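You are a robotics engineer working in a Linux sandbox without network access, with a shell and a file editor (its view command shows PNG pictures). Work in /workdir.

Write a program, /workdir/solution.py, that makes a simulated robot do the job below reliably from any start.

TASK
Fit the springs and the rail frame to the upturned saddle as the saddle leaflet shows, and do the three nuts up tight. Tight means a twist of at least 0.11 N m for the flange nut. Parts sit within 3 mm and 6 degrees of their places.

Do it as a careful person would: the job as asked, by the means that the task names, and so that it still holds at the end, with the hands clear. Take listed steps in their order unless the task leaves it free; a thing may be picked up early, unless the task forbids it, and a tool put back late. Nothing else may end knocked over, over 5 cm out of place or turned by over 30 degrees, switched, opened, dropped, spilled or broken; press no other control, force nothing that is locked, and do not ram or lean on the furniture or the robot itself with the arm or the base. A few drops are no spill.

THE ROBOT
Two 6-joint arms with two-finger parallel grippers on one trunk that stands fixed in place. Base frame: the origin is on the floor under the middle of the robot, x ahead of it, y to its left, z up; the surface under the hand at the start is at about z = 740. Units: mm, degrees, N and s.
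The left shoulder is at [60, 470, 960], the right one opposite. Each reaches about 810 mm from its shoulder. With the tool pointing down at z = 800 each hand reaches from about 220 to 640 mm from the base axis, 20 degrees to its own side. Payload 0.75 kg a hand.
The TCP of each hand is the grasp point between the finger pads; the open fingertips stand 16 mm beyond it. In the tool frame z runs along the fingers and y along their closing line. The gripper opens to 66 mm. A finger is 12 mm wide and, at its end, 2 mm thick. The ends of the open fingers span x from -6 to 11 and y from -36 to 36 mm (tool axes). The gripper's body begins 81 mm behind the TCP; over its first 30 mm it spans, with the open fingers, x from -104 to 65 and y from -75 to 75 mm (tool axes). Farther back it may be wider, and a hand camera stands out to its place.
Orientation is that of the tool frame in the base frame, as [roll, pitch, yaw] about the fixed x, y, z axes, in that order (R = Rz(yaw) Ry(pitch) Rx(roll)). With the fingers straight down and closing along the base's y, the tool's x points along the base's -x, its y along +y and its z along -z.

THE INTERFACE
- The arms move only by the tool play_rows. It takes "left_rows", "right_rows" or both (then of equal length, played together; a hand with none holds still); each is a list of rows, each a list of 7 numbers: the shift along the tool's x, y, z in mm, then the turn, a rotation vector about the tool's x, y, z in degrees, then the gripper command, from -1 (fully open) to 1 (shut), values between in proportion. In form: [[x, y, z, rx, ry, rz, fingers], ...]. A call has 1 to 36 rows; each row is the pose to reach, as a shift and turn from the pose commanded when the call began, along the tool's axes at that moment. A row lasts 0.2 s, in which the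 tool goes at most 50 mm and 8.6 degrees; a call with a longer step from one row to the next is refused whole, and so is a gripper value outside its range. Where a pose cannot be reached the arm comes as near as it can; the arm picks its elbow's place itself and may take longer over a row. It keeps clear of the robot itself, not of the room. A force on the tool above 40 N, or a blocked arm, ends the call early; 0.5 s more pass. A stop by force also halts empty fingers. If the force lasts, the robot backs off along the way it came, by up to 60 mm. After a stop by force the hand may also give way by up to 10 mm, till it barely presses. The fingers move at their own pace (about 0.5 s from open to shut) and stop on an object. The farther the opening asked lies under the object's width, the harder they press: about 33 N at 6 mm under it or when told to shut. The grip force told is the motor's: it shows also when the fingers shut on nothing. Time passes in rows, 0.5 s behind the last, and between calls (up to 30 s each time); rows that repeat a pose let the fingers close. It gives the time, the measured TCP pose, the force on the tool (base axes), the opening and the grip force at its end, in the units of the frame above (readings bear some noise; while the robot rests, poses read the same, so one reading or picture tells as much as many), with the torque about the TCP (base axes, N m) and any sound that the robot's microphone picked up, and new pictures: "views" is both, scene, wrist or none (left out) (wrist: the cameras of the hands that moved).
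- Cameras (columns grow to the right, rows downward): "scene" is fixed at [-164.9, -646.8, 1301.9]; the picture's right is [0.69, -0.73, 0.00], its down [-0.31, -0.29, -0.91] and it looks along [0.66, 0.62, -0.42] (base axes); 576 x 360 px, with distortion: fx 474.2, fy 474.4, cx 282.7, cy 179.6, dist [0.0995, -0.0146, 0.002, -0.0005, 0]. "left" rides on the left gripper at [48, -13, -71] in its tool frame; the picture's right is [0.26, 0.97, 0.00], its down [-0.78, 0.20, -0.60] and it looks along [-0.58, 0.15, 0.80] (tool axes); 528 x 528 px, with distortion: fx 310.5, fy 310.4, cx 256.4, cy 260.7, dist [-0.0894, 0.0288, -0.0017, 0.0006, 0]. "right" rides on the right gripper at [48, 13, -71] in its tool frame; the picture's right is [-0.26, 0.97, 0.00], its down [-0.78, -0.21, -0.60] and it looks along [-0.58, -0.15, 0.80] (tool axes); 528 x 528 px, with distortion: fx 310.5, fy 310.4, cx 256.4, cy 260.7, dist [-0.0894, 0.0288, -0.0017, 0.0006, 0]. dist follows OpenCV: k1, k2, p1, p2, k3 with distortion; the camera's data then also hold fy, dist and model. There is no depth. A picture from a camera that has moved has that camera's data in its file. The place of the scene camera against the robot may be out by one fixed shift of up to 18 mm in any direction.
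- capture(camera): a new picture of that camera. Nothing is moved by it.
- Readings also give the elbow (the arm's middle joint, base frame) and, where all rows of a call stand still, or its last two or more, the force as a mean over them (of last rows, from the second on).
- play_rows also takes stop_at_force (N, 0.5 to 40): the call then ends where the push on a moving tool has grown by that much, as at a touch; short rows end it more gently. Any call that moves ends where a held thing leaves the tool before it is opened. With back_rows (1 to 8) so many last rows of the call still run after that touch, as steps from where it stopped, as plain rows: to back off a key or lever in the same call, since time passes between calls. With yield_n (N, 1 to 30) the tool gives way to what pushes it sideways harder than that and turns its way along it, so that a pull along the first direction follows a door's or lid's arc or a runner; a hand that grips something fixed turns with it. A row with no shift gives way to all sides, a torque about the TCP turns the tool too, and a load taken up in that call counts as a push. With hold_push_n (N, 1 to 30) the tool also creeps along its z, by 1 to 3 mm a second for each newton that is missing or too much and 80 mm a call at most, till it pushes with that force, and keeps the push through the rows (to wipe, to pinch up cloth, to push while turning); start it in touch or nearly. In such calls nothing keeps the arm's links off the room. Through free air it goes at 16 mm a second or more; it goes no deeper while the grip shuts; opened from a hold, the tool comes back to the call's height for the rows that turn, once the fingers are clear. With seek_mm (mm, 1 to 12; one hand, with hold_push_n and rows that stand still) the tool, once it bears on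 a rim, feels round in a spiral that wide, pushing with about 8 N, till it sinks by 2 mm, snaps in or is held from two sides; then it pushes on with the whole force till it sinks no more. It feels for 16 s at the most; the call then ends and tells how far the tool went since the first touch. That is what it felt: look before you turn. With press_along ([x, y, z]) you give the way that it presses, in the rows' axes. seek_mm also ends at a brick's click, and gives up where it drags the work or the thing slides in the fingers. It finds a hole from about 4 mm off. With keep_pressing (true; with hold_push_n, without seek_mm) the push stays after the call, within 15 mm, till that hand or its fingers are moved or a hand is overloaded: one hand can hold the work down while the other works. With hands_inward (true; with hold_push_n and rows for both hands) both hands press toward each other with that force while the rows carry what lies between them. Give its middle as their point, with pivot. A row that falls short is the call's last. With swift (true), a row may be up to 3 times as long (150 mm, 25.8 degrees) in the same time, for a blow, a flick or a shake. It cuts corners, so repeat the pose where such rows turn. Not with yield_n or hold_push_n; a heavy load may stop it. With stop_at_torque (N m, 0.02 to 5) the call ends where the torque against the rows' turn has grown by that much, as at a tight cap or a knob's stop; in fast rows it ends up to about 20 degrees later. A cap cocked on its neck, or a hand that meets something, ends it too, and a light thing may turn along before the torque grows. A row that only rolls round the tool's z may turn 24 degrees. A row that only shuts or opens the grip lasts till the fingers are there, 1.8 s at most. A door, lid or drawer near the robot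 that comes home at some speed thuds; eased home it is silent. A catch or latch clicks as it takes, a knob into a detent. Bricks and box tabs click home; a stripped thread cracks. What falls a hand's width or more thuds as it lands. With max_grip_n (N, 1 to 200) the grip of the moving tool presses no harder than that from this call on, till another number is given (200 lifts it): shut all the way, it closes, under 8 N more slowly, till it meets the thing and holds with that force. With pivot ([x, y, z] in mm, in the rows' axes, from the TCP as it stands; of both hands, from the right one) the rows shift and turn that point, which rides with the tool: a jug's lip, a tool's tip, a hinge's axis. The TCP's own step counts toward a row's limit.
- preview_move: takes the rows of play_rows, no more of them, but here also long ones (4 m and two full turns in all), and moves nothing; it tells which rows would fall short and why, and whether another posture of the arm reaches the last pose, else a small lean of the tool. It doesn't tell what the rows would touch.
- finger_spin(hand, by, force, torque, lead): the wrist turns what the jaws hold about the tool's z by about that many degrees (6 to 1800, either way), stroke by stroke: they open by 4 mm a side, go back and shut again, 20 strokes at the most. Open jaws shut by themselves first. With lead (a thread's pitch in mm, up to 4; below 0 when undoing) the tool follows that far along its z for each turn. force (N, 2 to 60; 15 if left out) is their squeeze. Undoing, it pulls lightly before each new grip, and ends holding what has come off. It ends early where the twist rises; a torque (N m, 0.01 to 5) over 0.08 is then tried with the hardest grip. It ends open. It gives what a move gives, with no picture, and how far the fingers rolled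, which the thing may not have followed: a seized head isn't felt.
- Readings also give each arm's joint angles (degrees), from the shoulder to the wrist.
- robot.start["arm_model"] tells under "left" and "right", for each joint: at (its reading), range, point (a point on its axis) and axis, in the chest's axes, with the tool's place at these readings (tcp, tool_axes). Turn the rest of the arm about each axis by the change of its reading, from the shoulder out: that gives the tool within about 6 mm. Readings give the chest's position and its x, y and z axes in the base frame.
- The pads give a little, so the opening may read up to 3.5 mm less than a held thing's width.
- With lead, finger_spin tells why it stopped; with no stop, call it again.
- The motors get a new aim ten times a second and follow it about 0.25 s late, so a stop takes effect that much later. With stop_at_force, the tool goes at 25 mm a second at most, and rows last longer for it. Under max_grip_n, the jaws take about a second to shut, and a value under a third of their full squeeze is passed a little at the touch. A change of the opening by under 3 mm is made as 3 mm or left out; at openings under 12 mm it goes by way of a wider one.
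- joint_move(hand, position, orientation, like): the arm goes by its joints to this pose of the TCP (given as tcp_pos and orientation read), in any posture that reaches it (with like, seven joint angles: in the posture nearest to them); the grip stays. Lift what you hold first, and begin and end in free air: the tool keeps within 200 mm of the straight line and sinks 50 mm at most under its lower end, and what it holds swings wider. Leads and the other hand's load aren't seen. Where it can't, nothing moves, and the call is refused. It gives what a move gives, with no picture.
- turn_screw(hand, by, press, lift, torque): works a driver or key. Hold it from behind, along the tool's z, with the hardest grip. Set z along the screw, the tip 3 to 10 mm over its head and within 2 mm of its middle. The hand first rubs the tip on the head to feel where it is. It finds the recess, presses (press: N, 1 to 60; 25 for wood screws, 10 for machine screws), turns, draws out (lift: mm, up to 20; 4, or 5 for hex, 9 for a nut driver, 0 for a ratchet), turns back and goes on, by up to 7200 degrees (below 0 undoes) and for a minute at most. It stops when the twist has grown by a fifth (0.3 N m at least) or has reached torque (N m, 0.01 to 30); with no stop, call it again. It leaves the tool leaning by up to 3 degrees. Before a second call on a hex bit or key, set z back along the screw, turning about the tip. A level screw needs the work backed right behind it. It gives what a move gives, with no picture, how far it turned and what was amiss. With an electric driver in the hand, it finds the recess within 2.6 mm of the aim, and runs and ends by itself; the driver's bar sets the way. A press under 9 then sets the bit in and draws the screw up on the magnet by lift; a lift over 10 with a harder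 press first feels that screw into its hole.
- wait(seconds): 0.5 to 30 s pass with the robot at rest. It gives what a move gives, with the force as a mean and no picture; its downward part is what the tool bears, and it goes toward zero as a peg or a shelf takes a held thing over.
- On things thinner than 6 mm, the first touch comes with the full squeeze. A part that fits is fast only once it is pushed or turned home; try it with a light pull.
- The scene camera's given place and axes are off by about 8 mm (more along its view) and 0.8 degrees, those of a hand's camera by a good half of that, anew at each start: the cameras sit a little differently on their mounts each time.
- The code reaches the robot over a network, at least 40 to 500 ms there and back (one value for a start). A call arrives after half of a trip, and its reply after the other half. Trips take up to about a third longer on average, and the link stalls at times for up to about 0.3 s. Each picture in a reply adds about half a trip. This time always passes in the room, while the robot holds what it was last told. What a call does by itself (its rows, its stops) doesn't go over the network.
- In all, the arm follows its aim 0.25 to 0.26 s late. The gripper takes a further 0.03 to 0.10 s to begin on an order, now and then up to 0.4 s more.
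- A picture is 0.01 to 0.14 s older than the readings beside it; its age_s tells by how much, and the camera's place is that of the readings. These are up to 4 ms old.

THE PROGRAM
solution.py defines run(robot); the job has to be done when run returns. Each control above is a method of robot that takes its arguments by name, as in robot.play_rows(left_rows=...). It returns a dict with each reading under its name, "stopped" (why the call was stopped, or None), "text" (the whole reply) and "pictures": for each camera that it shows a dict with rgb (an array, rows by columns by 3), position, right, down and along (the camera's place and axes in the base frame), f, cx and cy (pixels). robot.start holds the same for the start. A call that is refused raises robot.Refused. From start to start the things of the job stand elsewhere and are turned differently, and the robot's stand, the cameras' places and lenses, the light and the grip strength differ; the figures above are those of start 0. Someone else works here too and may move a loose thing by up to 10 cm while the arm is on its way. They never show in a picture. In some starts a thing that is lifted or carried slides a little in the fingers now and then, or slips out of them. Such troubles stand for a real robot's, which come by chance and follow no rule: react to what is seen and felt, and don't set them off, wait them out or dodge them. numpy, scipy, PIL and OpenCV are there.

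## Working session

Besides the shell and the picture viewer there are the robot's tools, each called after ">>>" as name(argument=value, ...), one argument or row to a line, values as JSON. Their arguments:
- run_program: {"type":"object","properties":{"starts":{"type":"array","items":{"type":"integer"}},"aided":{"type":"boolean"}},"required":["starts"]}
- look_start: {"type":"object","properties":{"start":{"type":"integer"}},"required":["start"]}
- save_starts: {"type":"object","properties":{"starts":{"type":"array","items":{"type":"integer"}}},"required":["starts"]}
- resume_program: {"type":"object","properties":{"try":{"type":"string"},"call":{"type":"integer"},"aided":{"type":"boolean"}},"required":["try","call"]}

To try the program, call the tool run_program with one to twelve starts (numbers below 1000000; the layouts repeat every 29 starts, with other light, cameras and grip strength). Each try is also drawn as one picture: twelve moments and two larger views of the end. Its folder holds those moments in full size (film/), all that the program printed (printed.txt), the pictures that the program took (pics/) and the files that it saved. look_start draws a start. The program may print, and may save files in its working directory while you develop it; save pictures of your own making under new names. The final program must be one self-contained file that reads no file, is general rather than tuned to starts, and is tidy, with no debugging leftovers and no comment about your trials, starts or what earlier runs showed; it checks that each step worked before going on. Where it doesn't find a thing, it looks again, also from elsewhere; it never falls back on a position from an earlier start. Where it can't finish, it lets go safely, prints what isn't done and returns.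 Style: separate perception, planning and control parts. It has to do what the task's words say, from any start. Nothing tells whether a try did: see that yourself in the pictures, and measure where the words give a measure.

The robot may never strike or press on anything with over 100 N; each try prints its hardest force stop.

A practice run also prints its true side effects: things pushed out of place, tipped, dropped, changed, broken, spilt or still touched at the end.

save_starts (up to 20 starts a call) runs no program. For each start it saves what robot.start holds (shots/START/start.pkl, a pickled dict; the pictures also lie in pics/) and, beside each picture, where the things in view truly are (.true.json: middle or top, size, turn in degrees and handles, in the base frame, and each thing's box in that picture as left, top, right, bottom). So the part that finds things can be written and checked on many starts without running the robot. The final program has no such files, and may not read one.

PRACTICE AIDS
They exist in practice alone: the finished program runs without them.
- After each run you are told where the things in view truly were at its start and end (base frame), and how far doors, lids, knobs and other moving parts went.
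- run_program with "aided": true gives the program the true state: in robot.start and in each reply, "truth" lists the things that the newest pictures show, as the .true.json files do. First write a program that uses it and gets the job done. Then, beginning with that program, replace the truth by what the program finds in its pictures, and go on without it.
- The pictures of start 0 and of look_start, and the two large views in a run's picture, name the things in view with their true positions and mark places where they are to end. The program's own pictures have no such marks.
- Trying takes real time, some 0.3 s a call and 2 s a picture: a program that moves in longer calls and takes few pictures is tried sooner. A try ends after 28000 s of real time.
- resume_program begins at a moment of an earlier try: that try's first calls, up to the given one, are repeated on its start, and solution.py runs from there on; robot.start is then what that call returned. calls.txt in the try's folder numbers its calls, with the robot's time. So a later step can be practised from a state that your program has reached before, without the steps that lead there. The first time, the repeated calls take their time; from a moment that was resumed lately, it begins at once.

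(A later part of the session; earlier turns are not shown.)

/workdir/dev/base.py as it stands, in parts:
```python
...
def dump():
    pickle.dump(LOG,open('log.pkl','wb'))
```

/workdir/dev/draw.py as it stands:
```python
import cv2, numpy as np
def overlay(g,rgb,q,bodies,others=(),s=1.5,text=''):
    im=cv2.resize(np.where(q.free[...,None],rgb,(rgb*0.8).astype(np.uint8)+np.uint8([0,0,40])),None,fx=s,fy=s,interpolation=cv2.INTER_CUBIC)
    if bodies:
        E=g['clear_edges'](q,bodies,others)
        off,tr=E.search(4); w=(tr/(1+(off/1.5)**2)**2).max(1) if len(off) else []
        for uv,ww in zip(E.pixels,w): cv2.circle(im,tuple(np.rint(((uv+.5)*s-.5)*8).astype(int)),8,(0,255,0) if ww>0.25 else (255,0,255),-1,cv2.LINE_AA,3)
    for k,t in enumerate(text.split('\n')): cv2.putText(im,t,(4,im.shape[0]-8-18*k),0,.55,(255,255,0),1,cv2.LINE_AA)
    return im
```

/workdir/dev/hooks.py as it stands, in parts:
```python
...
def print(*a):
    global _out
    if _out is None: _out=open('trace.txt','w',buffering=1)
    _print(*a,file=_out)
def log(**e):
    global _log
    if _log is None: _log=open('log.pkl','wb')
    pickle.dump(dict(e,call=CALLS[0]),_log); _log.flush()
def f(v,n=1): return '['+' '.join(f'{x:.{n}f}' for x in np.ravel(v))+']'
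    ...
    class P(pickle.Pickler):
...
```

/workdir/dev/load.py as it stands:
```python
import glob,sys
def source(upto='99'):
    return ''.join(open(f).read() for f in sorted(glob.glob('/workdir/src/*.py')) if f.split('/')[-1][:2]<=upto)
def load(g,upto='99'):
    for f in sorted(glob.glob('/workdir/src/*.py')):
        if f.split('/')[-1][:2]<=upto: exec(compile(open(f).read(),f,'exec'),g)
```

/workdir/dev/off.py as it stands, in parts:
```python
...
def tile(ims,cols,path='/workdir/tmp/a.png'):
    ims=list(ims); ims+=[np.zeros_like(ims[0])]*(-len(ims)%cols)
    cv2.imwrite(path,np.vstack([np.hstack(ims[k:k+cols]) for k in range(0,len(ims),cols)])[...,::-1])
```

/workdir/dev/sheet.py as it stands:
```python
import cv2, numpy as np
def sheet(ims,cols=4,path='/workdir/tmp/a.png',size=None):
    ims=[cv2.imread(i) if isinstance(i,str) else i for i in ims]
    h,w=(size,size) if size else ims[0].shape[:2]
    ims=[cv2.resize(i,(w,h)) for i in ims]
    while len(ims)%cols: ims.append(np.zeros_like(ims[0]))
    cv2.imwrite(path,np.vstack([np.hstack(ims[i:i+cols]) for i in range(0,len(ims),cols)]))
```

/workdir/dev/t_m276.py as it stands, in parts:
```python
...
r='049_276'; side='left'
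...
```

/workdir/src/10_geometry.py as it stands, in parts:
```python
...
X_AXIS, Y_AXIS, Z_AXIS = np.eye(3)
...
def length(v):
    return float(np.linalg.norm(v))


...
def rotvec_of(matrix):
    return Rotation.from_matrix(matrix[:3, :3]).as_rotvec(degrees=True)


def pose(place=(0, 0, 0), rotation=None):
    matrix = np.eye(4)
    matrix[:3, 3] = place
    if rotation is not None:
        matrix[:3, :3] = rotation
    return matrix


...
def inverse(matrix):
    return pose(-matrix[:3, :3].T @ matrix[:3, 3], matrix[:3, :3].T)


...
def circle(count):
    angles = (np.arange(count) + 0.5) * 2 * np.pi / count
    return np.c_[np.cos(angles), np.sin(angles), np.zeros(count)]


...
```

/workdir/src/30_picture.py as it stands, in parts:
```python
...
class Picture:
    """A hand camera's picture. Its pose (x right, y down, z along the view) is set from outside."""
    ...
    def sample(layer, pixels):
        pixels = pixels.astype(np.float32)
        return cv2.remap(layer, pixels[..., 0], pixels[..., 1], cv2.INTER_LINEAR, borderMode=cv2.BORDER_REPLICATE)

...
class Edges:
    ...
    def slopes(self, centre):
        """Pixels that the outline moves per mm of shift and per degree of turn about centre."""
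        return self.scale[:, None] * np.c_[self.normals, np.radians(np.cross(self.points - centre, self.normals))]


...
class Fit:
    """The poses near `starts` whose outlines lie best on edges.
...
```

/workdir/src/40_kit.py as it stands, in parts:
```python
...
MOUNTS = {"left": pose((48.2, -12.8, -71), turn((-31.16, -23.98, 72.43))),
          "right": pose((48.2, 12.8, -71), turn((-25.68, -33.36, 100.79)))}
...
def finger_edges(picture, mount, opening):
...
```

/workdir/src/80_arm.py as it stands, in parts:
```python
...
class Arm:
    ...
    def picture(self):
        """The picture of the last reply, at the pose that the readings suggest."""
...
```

View /workdir/tmp/a.png

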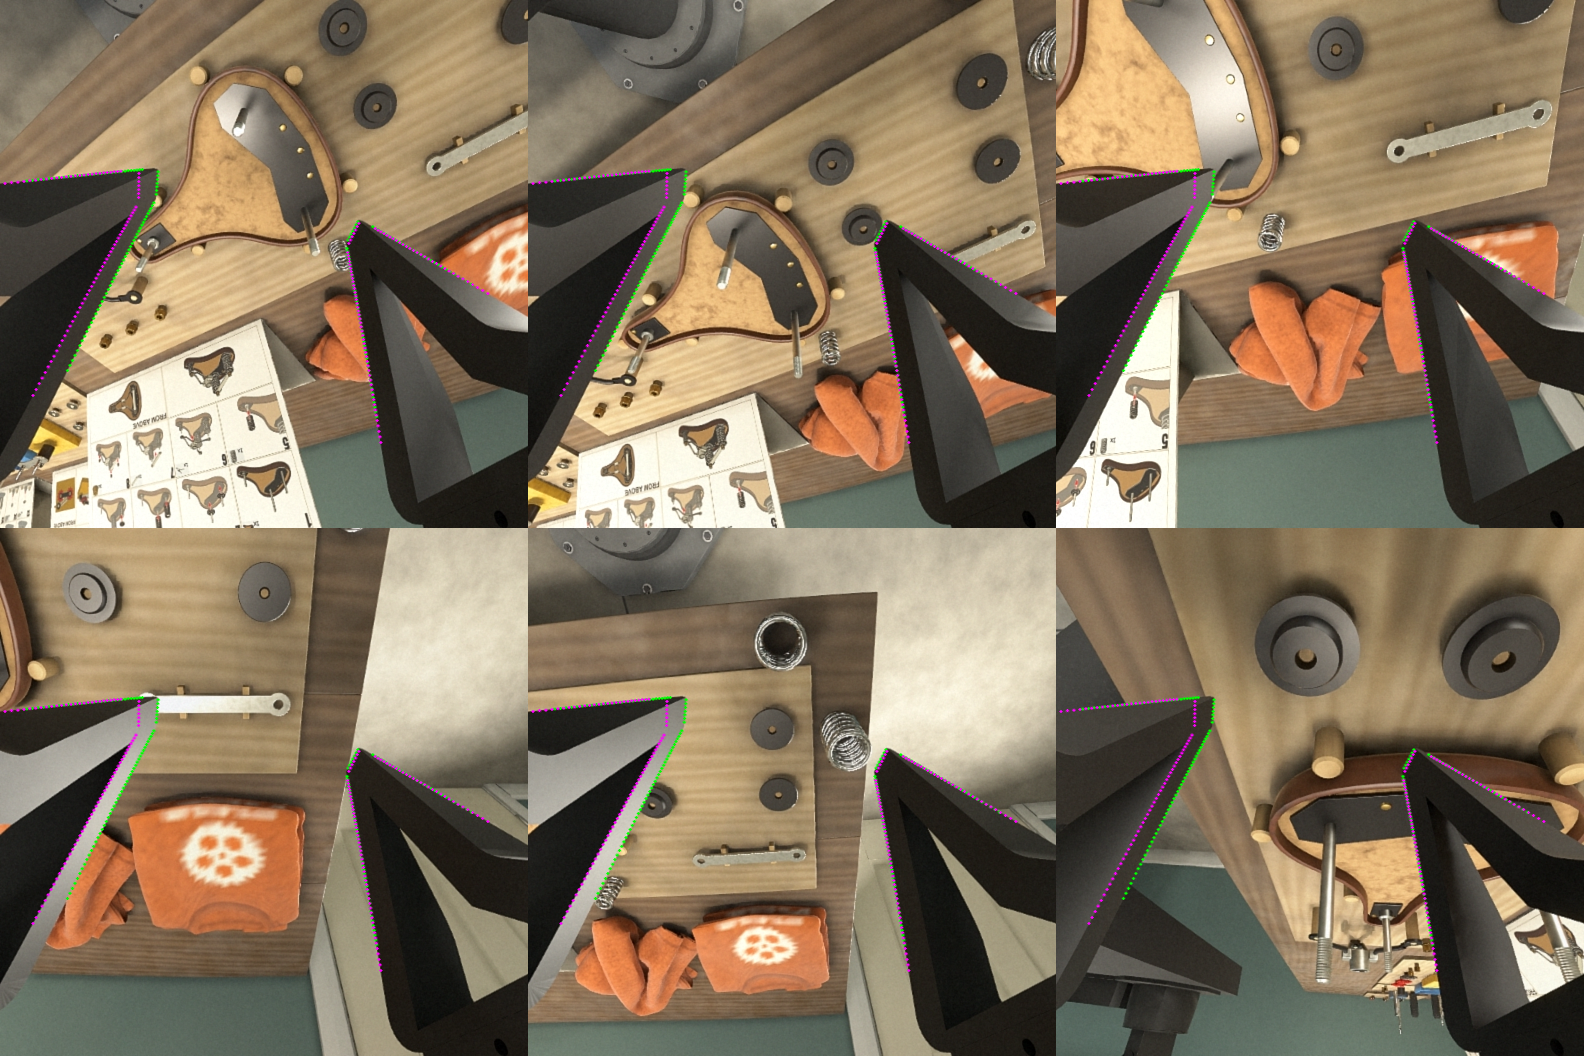

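```bash
cd /workdir/dev && cat > t_m_all.py <<'EOF'
from off import *
import os
from multiprocessing import Pool
def load_pic(stem):
    d=json.load(open(stem+'.json')); d['rgb']=np.ascontiguousarray(cv2.imread(stem+'.png')[...,::-1]); q=Picture(d); return q
def job(a):
    d,side=a
    files=sorted(glob.glob(d+f'/pics/*_{side}.png'),key=lambda p:int(p.split('/')[-1].split('_')[0]))[1:6]
    if len(files)<5: return None
    V=[(load_pic(p[:-4]),66.0) for p in files]; M=MOUNTS[side]; out={}
    for k in (1,5):
        views=V[:k]
        def sight(mount):
            outlines=[finger_edges(p,mount,o) for p,o in views]
            return [(e,-e.slopes(mount[:3,3])) for e in outlines]
        C=[]
        for depth in range(-18,19,6):
            F=Fit(sight,[M@pose(depth*Z_AXIS)],np.diag([3,3,3,.3,.3,.3]))
            if any(length((F.pose-c['pose'])[:3,3])<0.7 for c in C): continue
            feats=[]
            for e,_ in sight(F.pose):
                s=lambda L,o: e.picture.sample(L,(e.pixels+o*e.across)[None])[0]
                feats.append(np.array([s(e.picture.bright,3),s(e.picture.bright,-3),s(e.picture.warm,3),s(e.picture.warm,-3),s(e.picture.blue,3),s(e.picture.blue,-3)]))
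            C.append(dict(pose=F.pose,share=F.share,loc=(inverse(M)@F.pose)[:3,3],rot=rotvec_of(inverse(M)@F.pose),steps=F.steps,feats=feats))
        out[k]=C
    return d.split('/')[-1],side,out
if __name__=='__main__':
    cv2.setNumThreads(1)
    dirs={}
    for d in sorted(glob.glob('/workdir/runs/0*_start*')):
        n=int(d.split('/')[-1][:3])
        if n>=20 and n not in (36,37,38,39,41,42,43,44) and os.path.isdir(d+'/pics'): dirs[d.split('start')[-1]]=d
    jobs=[(d,s) for d in dirs.values() for s in ('left','right')]; print(len(jobs),flush=True)
    with Pool(2) as P: R=[r for r in P.map(job,jobs,chunksize=4) if r]
    pickle.dump(R,open('/workdir/tmp/mounts_all.pkl','wb')); print(len(R))
EOF
time OMP_NUM_THREADS=1 OPENBLAS_NUM_THREADS=1 python3 t_m_all.py
```

```text
306
306
real	1m15.009s
user	2m12.047s
sys	0m10.242s
```

```bash
cd /workdir/dev && cat > t_m_sel.py <<'EOF'
from off import *
R=pickle.load(open('/workdir/tmp/mounts_all.pkl','rb'))
def bright(c): return np.mean([np.mean(x[0]-x[1]) for x in c['feats']])
def warm(c): return np.mean([np.mean(x[2]-x[3]) for x in c['feats']])
def logb(c): return np.mean([np.mean(np.log(x[0]/x[1])) for x in c['feats']])
def awarm(c): return np.mean([np.mean(np.abs(x[2]-x[3])) for x in c['feats']])
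def cwarm(c): return np.mean([np.mean(np.clip(np.abs(x[2]-x[3]),0,.25)) for x in c['feats']])
crit={'bright':bright,'share':lambda c:c['share'],'b*s':lambda c:bright(c)*c['share'],'b*s2':lambda c:bright(c)*c['share']**2,'warm':warm,'w*s':lambda c:warm(c)*c['share'],
 'awarm':awarm,'cwarm':cwarm,'b*w':lambda c:max(bright(c),0)*max(warm(c),0),'b*w*s':lambda c:max(bright(c),0)*max(warm(c),0)*c['share'],'b*aw*s':lambda c:max(bright(c),0)*awarm(c)*c['share']}
ref={}
for n,s,o in R:
    ref[n,s]=max(o[5],key=crit['b*w*s'])
L=np.array([np.r_[c['loc'],c['rot'],c['share']] for c in ref.values()]); print('ref mean',L.mean(0),'sd',L.std(0),'max',np.abs(L).max(0),'min share',np.sort(L[:,6])[:5])
for k in (1,5):
  for name,fn in crit.items():
    ratios=[]
    for n,s,o in R:
        good=[c for c in o[k] if length(c['loc']-ref[n,s]['loc'])<2]; bad=[c for c in o[k] if length(c['loc']-ref[n,s]['loc'])>=2]
        if not good: ratios.append((9,n,s)); continue
        ratios.append((max([fn(c) for c in bad],default=0)/max(max(fn(c) for c in good),1e-9),n,s))
    ratios.sort(reverse=True)
    print(k,name.ljust(7),'wrong',sum(r[0]>1 for r in ratios),' '.join('%.2f(%s%s)'%(r[0],r[1].split('start')[1],r[2][0]) for r in ratios[:7]))
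EOF
python3 t_m_sel.py
```

```text
ref mean [ 0.18 -0.1  -1.   -0.05  0.04  0.03  0.9 ] sd [2.74 2.69 5.8  0.26 0.26 0.27 0.03] max [ 7.17  8.18 15.79  0.77  0.88  1.02  0.95] min share [0.45 0.8  0.82 0.83 0.83]
1 bright  wrong 5 1.69(76r) 1.18(175r) 1.06(270r) 1.04(228r) 1.02(278r) 0.99(235r) 0.98(30r)
1 share   wrong 28 1.94(76r) 1.29(65r) 1.16(235r) 1.16(276r) 1.15(210r) 1.15(243r) 1.13(148r)
1 b*s     wrong 7 3.27(76r) 1.21(175r) 1.18(65r) 1.10(278r) 1.03(270r) 1.01(256r) 1.00(235r)
1 b*s2    wrong 11 6.33(76r) 1.52(65r) 1.24(175r) 1.18(278r) 1.09(235r) 1.09(256r) 1.04(88r)
1 warm    wrong 80 3.42(40r) 3.34(196r) 3.30(76r) 2.61(260r) 2.45(122r) 1.71(184r) 1.67(33r)
1 w*s     wrong 39 5.38(76r) 3.28(40r) 2.60(196r) 2.37(122r) 2.24(260r) 1.59(184r) 1.42(1r)
1 awarm   wrong 12 1.26(76r) 1.16(40l) 1.12(54r) 1.10(122r) 1.08(235l) 1.05(184r) 1.03(130r)
1 cwarm   wrong 16 1.33(76r) 1.16(40l) 1.15(54r) 1.14(122r) 1.08(184r) 1.05(118r) 1.05(130r)
1 b*w     wrong 26 3.17(76r) 2.21(260r) 2.11(122r) 1.94(40r) 1.48(196r) 1.41(184r) 1.24(1r)
1 b*w*s   wrong 16 5.16(76r) 2.04(122r) 1.90(260r) 1.86(40r) 1.38(184r) 1.25(196r) 1.25(278r)
1 b*aw*s  wrong 2 4.11(76r) 1.11(175r) 0.95(278r) 0.92(122r) 0.89(184r) 0.87(256r) 0.85(243r)
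5 bright  wrong 4 1.87(76r) 1.23(175r) 1.07(276l) 1.02(65l) 0.94(228r) 0.92(127l) 0.91(228l)
5 share   wrong 3 2.03(76r) 1.06(175r) 1.00(65r) 0.97(35r) 0.97(276r) 0.96(243r) 0.96(228l)
5 b*s     wrong 3 3.80(76r) 1.31(175r) 1.01(276l) 0.97(65l) 0.89(228r) 0.87(228l) 0.87(127l)
5 b*s2    wrong 2 7.71(76r) 1.39(175r) 0.96(276l) 0.93(65l) 0.84(228l) 0.84(228r) 0.82(127l)
5 warm    wrong 22 2.29(40r) 1.35(76l) 1.32(259r) 1.31(180r) 1.27(54r) 1.26(118r) 1.24(145r)
5 w*s     wrong 13 1.23(76l) 1.21(180r) 1.19(259r) 1.18(118r) 1.18(54r) 1.13(184r) 1.12(145r)
5 awarm   wrong 8 1.44(76r) 1.05(79r) 1.03(54r) 1.02(145r) 1.02(261r) 1.02(118r) 1.01(184r)
5 cwarm   wrong 12 1.41(76r) 1.07(54r) 1.07(79r) 1.05(184r) 1.04(118r) 1.04(145r) 1.03(259r)
5 b*w     wrong 4 1.07(259r) 1.05(180r) 1.03(54r) 1.00(118r) 0.99(184r) 0.97(145r) 0.96(261r)
5 b*w*s   wrong 0 1.00(175r) 0.99(259r) 0.97(180r) 0.95(54r) 0.93(118r) 0.91(261r) 0.91(184r)
5 b*aw*s  wrong 2 5.48(76r) 1.24(175r) 0.81(261r) 0.77(54r) 0.76(259r) 0.75(184r) 0.75(118r)
```

```bash
cd /workdir/dev && cat > t_m_sel2.py <<'EOF'
from off import *
R=pickle.load(open('/workdir/tmp/mounts_all.pkl','rb'))
def bright(c): return np.mean([np.mean(x[0]-x[1]) for x in c['feats']])
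def warm(c): return np.mean([np.mean(x[2]-x[3]) for x in c['feats']])
def awarm(c): return np.mean([np.mean(np.abs(x[2]-x[3])) for x in c['feats']])
def load_pic(stem):
    d=json.load(open(stem+'.json')); d['rgb']=np.ascontiguousarray(cv2.imread(stem+'.png')[...,::-1]); q=Picture(d); q.rgb=d['rgb']; return q
ims=[]
for n,s,o in R:
    if n.split('start')[1]+s[0] in ('76r','175r','65l','261r'):
        print(n,s)
        C=sorted(o[5],key=lambda c:-bright(c)*awarm(c)*c['share'])
        for c in C: print('   ',f(c['loc']),f(c['rot'],2),'share %.2f bright %.1f warm %.3f awarm %.3f'%(c['share'],bright(c),warm(c),awarm(c)))
        files=sorted(glob.glob(f'/workdir/runs/{n}/pics/*_{s}.png'),key=lambda p:int(p.split('/')[-1].split('_')[0]))[1:6]
        for p in files[::2]:
            q=load_pic(p[:-4]); im=q.rgb.copy()
            for c,col in zip(C,((0,255,0),(255,0,255))):
                for u in finger_edges(q,c['pose'],66.).pixels: cv2.circle(im,tuple(np.rint(u*8).astype(int)),7,col,-1,cv2.LINE_AA,3)
            ims.append(im[100:])
tile(ims,3)
EOF
python3 t_m_sel2.py
```

```text
023_start65 left
    [0.6 -1.0 -4.7] [0.05 0.30 -0.15] share 0.90 bright 94.1 warm 0.169 awarm 0.199
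    [5.5 -2.7 3.3] [0.13 -1.15 0.84] share 0.85 bright 96.4 warm 0.099 awarm 0.134
023_start76 right
    [0.9 2.1 4.1] [-0.24 0.05 -0.20] share 0.92 bright 123.8 warm -0.010 awarm 0.113
    [3.8 3.7 -1.7] [-0.17 -0.55 0.37] share 0.61 bright 89.4 warm -0.027 awarm 0.101
    [6.7 6.2 -15.5] [-0.06 0.05 -0.09] share 0.45 bright 66.0 warm -0.028 awarm 0.078
029_start175 right
    [2.1 2.3 -7.2] [-0.11 -0.51 -0.25] share 0.91 bright 115.4 warm 0.063 awarm 0.131
    [-2.2 0.5 0.2] [-0.04 0.64 -1.02] share 0.86 bright 93.7 warm 0.082 awarm 0.139
    [4.0 -4.4 12.7] [-0.15 -1.08 0.08] share 0.81 bright 48.6 warm 0.067 awarm 0.130
047_start261 right
    [-0.8 4.7 -12.2] [0.45 -0.30 0.08] share 0.90 bright 110.8 warm 0.075 awarm 0.141
    [-4.9 2.8 -3.8] [0.58 0.79 -0.71] share 0.85 bright 93.3 warm 0.086 awarm 0.143
    [1.1 -2.1 7.9] [0.45 -0.77 0.32] share 0.81 bright 56.7 warm 0.010 awarm 0.118
```

View /workdir/tmp/a.png

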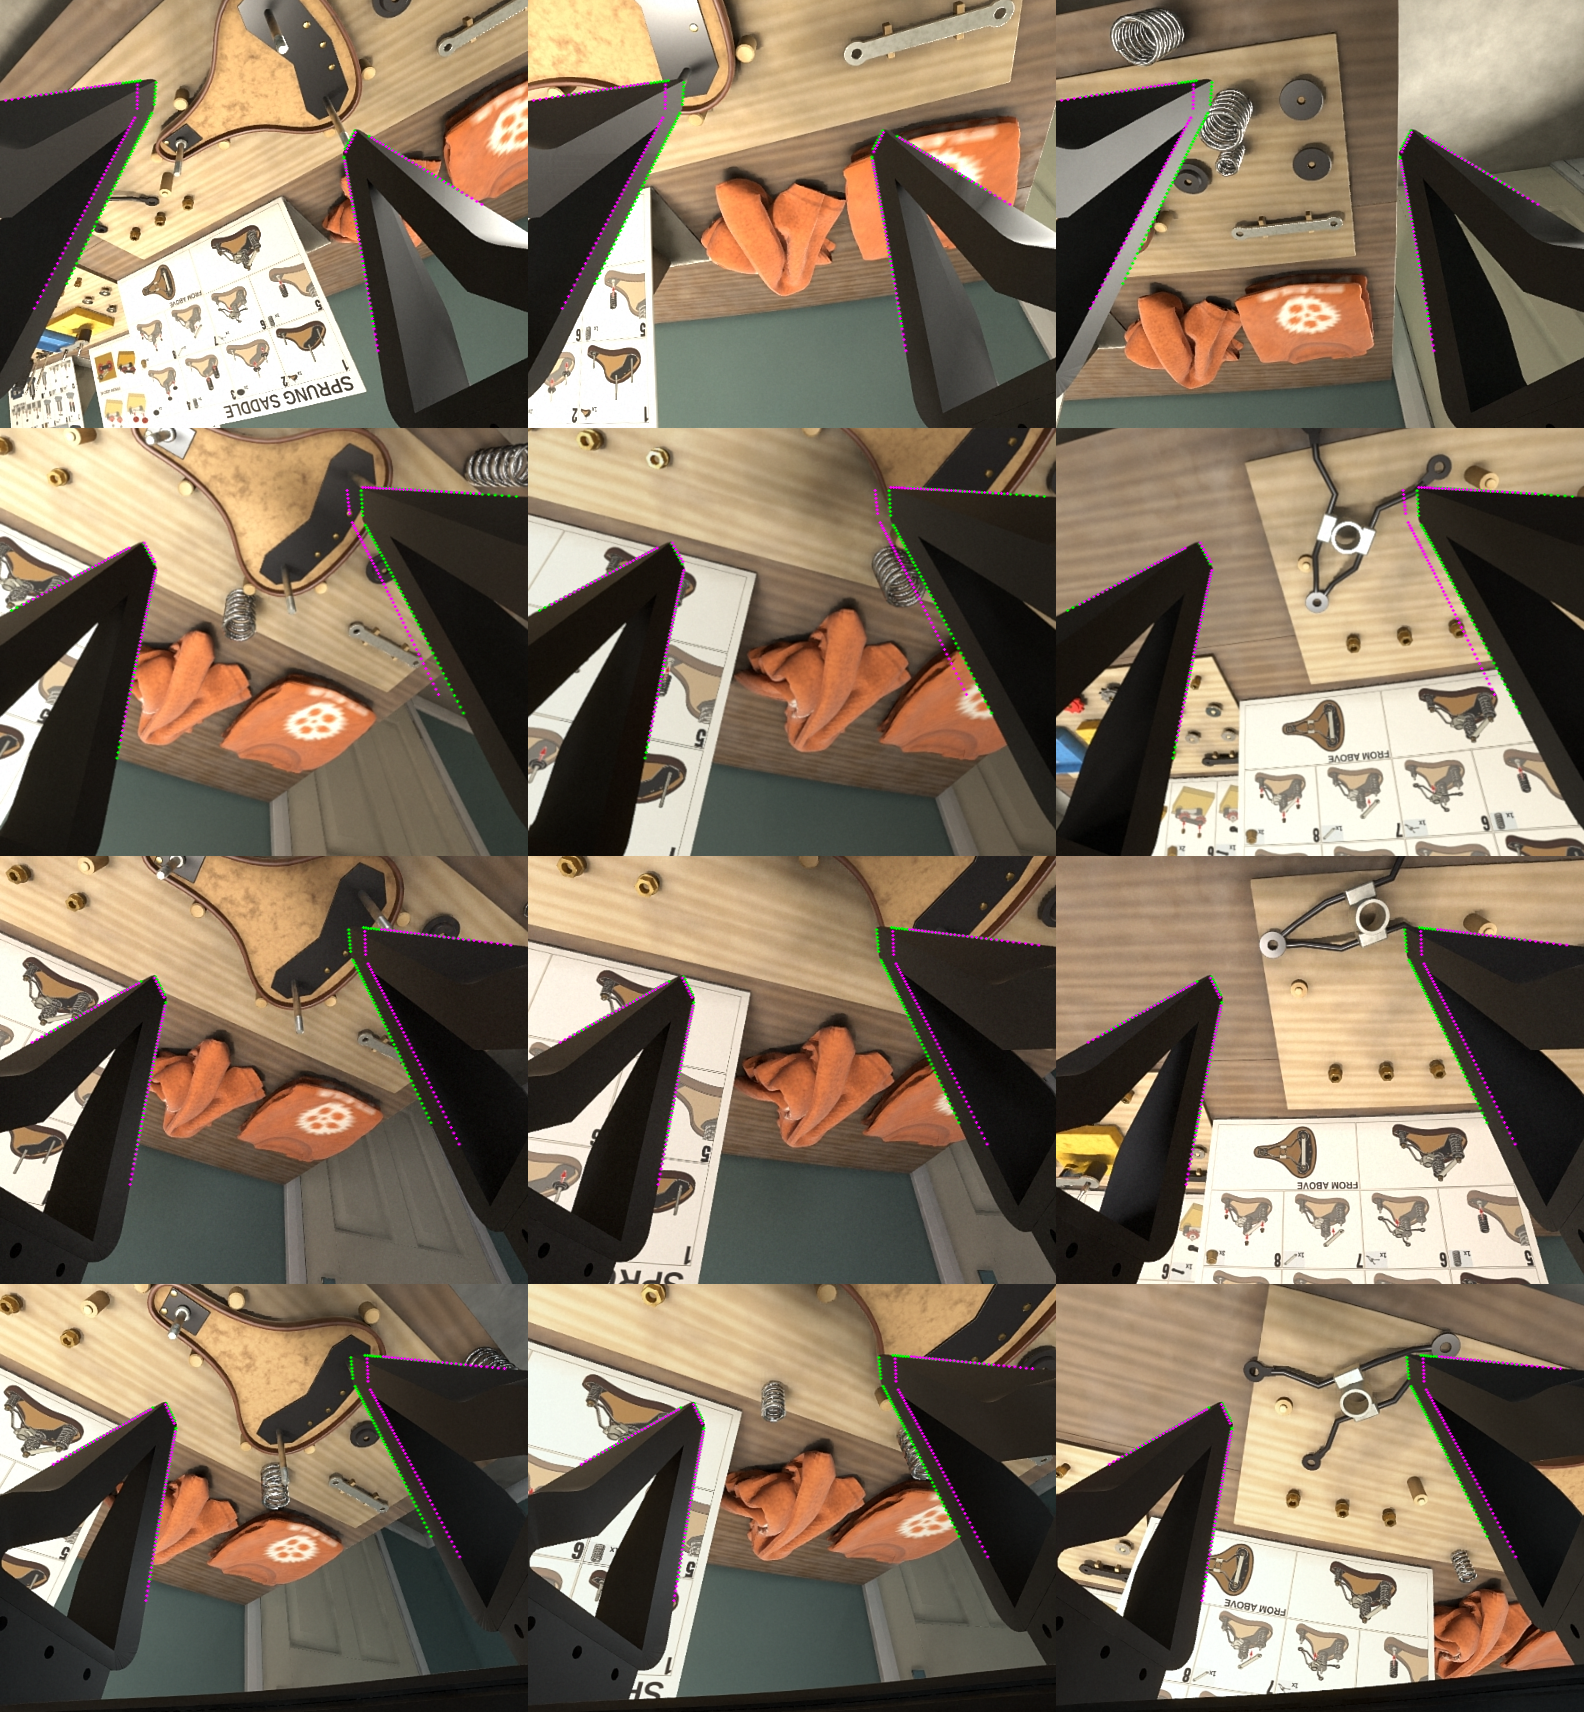

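```bash
cd /workdir/dev && cat > t_m_sel.py <<'EOF'
from off import *
R=pickle.load(open('/workdir/tmp/mounts_all.pkl','rb'))
def bright(c): return np.mean([np.mean(x[0]-x[1]) for x in c['feats']])
def awarm(c): return np.mean([np.mean(np.abs(x[2]-x[3])) for x in c['feats']])
def chroma(c): return np.mean([np.mean((x[0]-x[4])-(x[1]-x[5])) for x in c['feats']])
def achroma(c): return np.mean([np.mean(np.abs((x[0]-x[4])-(x[1]-x[5]))) for x in c['feats']])
def mix(k,p): return lambda c:(bright(c)+k*chroma(c))*c['share']**p
crit={'bright':bright,'b*aw*s':lambda c:max(bright(c),0)*awarm(c)*c['share'],'chroma':chroma,'achroma':achroma,'ch*s':lambda c:chroma(c)*c['share'],'ach*s':lambda c:achroma(c)*c['share'],
 'b*ch':lambda c:max(bright(c),0)*chroma(c),'b*ch*s':lambda c:max(bright(c),0)*chroma(c)*c['share'],'b*ach*s':lambda c:max(bright(c),0)*achroma(c)*c['share'],
 'm3':mix(3,1),'m6':mix(6,1),'m10':mix(10,1),'m6s2':mix(6,2)}
ref={}
for n,s,o in R:
    ref[n,s]=max(o[5],key=crit['b*aw*s'])
L=np.array([np.r_[c['loc'],c['rot'],c['share']] for c in ref.values()]); print('ref mean',L.mean(0),'sd',L.std(0),'max',np.abs(L).max(0),'min share',np.sort(L[:,6])[:5])
for k in (1,5):
  for name,fn in crit.items():
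    ratios=[]
    for n,s,o in R:
        good=[c for c in o[k] if length(c['loc']-ref[n,s]['loc'])<2]; bad=[c for c in o[k] if length(c['loc']-ref[n,s]['loc'])>=2]
        if not good: ratios.append((9,n,s)); continue
        ratios.append((max([fn(c) for c in bad],default=0)/max(max(fn(c) for c in good),1e-9),n,s))
    ratios.sort(reverse=True)
    print(k,name.ljust(7),'wrong',sum(r[0]>1 for r in ratios),' '.join('%.2f(%s%s)'%(r[0],r[1].split('start')[1],r[2][0]) for r in ratios[:7]))
EOF
python3 t_m_sel.py
```

```text
ref mean [ 0.18 -0.11 -0.96 -0.05  0.03  0.03  0.9 ] sd [2.71 2.68 5.75 0.27 0.26 0.26 0.02] max [ 7.17  8.18 15.79  0.77  0.88  0.88  0.95] min share [0.8  0.82 0.83 0.83 0.84]
1 bright  wrong 3 1.06(270r) 1.04(228r) 1.02(278r) 0.99(235r) 0.98(30r) 0.96(171l) 0.95(40r)
1 b*aw*s  wrong 0 0.95(278r) 0.92(122r) 0.90(175r) 0.89(184r) 0.87(256r) 0.85(243r) 0.85(235r)
1 chroma  wrong 1 1.02(40r) 0.99(235r) 0.99(164r) 0.98(148r) 0.96(260r) 0.96(135r) 0.95(184r)
1 achroma wrong 0 0.96(135r) 0.96(235r) 0.96(164r) 0.96(264r) 0.95(148r) 0.95(40r) 0.91(156r)
1 ch*s    wrong 1 1.01(278r) 0.96(256r) 0.94(184r) 0.94(153r) 0.91(235r) 0.88(40r) 0.86(243r)
1 ach*s   wrong 0 0.92(278r) 0.87(256r) 0.86(153r) 0.86(184r) 0.85(235r) 0.82(40r) 0.79(122r)
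1 b*ch    wrong 0 0.97(278r) 0.97(40r) 0.93(235r) 0.89(148r) 0.84(135r) 0.84(256r) 0.83(184r)
1 b*ch*s  wrong 1 1.04(278r) 0.90(256r) 0.90(235r) 0.84(153r) 0.84(40r) 0.82(243r) 0.81(184r)
1 b*ach*s wrong 0 0.94(278r) 0.84(235r) 0.82(256r) 0.78(40r) 0.78(153r) 0.75(243r) 0.75(184r)
1 m3      wrong 1 1.07(278r) 0.99(256r) 0.96(235r) 0.94(153r) 0.93(243r) 0.91(30r) 0.89(184r)
1 m6      wrong 1 1.05(278r) 0.98(256r) 0.95(235r) 0.94(153r) 0.91(243r) 0.90(184r) 0.89(30r)
1 m10     wrong 1 1.04(278r) 0.97(256r) 0.94(153r) 0.94(235r) 0.91(184r) 0.89(243r) 0.87(30r)
1 m6s2    wrong 2 1.13(278r) 1.05(256r) 0.99(153r) 0.96(235r) 0.94(243r) 0.90(30r) 0.89(184r)
5 bright  wrong 2 1.07(276l) 1.02(65l) 0.94(228r) 0.92(127l) 0.91(228l) 0.91(248l) 0.90(158l)
5 b*aw*s  wrong 0 0.81(261r) 0.81(175r) 0.77(54r) 0.76(259r) 0.75(184r) 0.75(118r) 0.73(180r)
5 chroma  wrong 0 0.83(267r) 0.80(76l) 0.79(87r) 0.79(275l) 0.79(221l) 0.79(87l) 0.79(54r)
5 achroma wrong 0 0.85(267r) 0.83(231l) 0.83(239r) 0.81(207r) 0.81(270r) 0.80(272r) 0.80(87r)
5 ch*s    wrong 0 0.75(87l) 0.74(96l) 0.73(221l) 0.73(54r) 0.73(175r) 0.73(184r) 0.73(76l)
5 ach*s   wrong 0 0.73(96l) 0.73(87l) 0.72(221l) 0.72(54r) 0.72(184r) 0.72(211l) 0.72(175r)
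5 b*ch    wrong 0 0.76(276l) 0.73(65l) 0.71(267r) 0.69(158l) 0.69(87l) 0.67(211l) 0.67(248l)
5 b*ch*s  wrong 0 0.72(276l) 0.69(65l) 0.65(87l) 0.63(211l) 0.62(158l) 0.60(3l) 0.60(127r)
5 b*ach*s wrong 0 0.72(276l) 0.68(65l) 0.64(87l) 0.62(211l) 0.62(158l) 0.60(261r) 0.60(127l)
5 m3      wrong 0 0.82(276l) 0.81(65l) 0.79(87l) 0.76(211l) 0.76(261r) 0.76(127r) 0.75(3l)
5 m6      wrong 0 0.77(87l) 0.77(276l) 0.76(65l) 0.75(211l) 0.75(261r) 0.74(175r) 0.74(3l)
5 m10     wrong 0 0.76(87l) 0.74(211l) 0.74(96l) 0.74(175r) 0.74(276l) 0.74(261r) 0.73(65l)
5 m6s2    wrong 0 0.73(87l) 0.73(276l) 0.72(65l) 0.70(261r) 0.70(175r) 0.70(96l) 0.70(256r)
```

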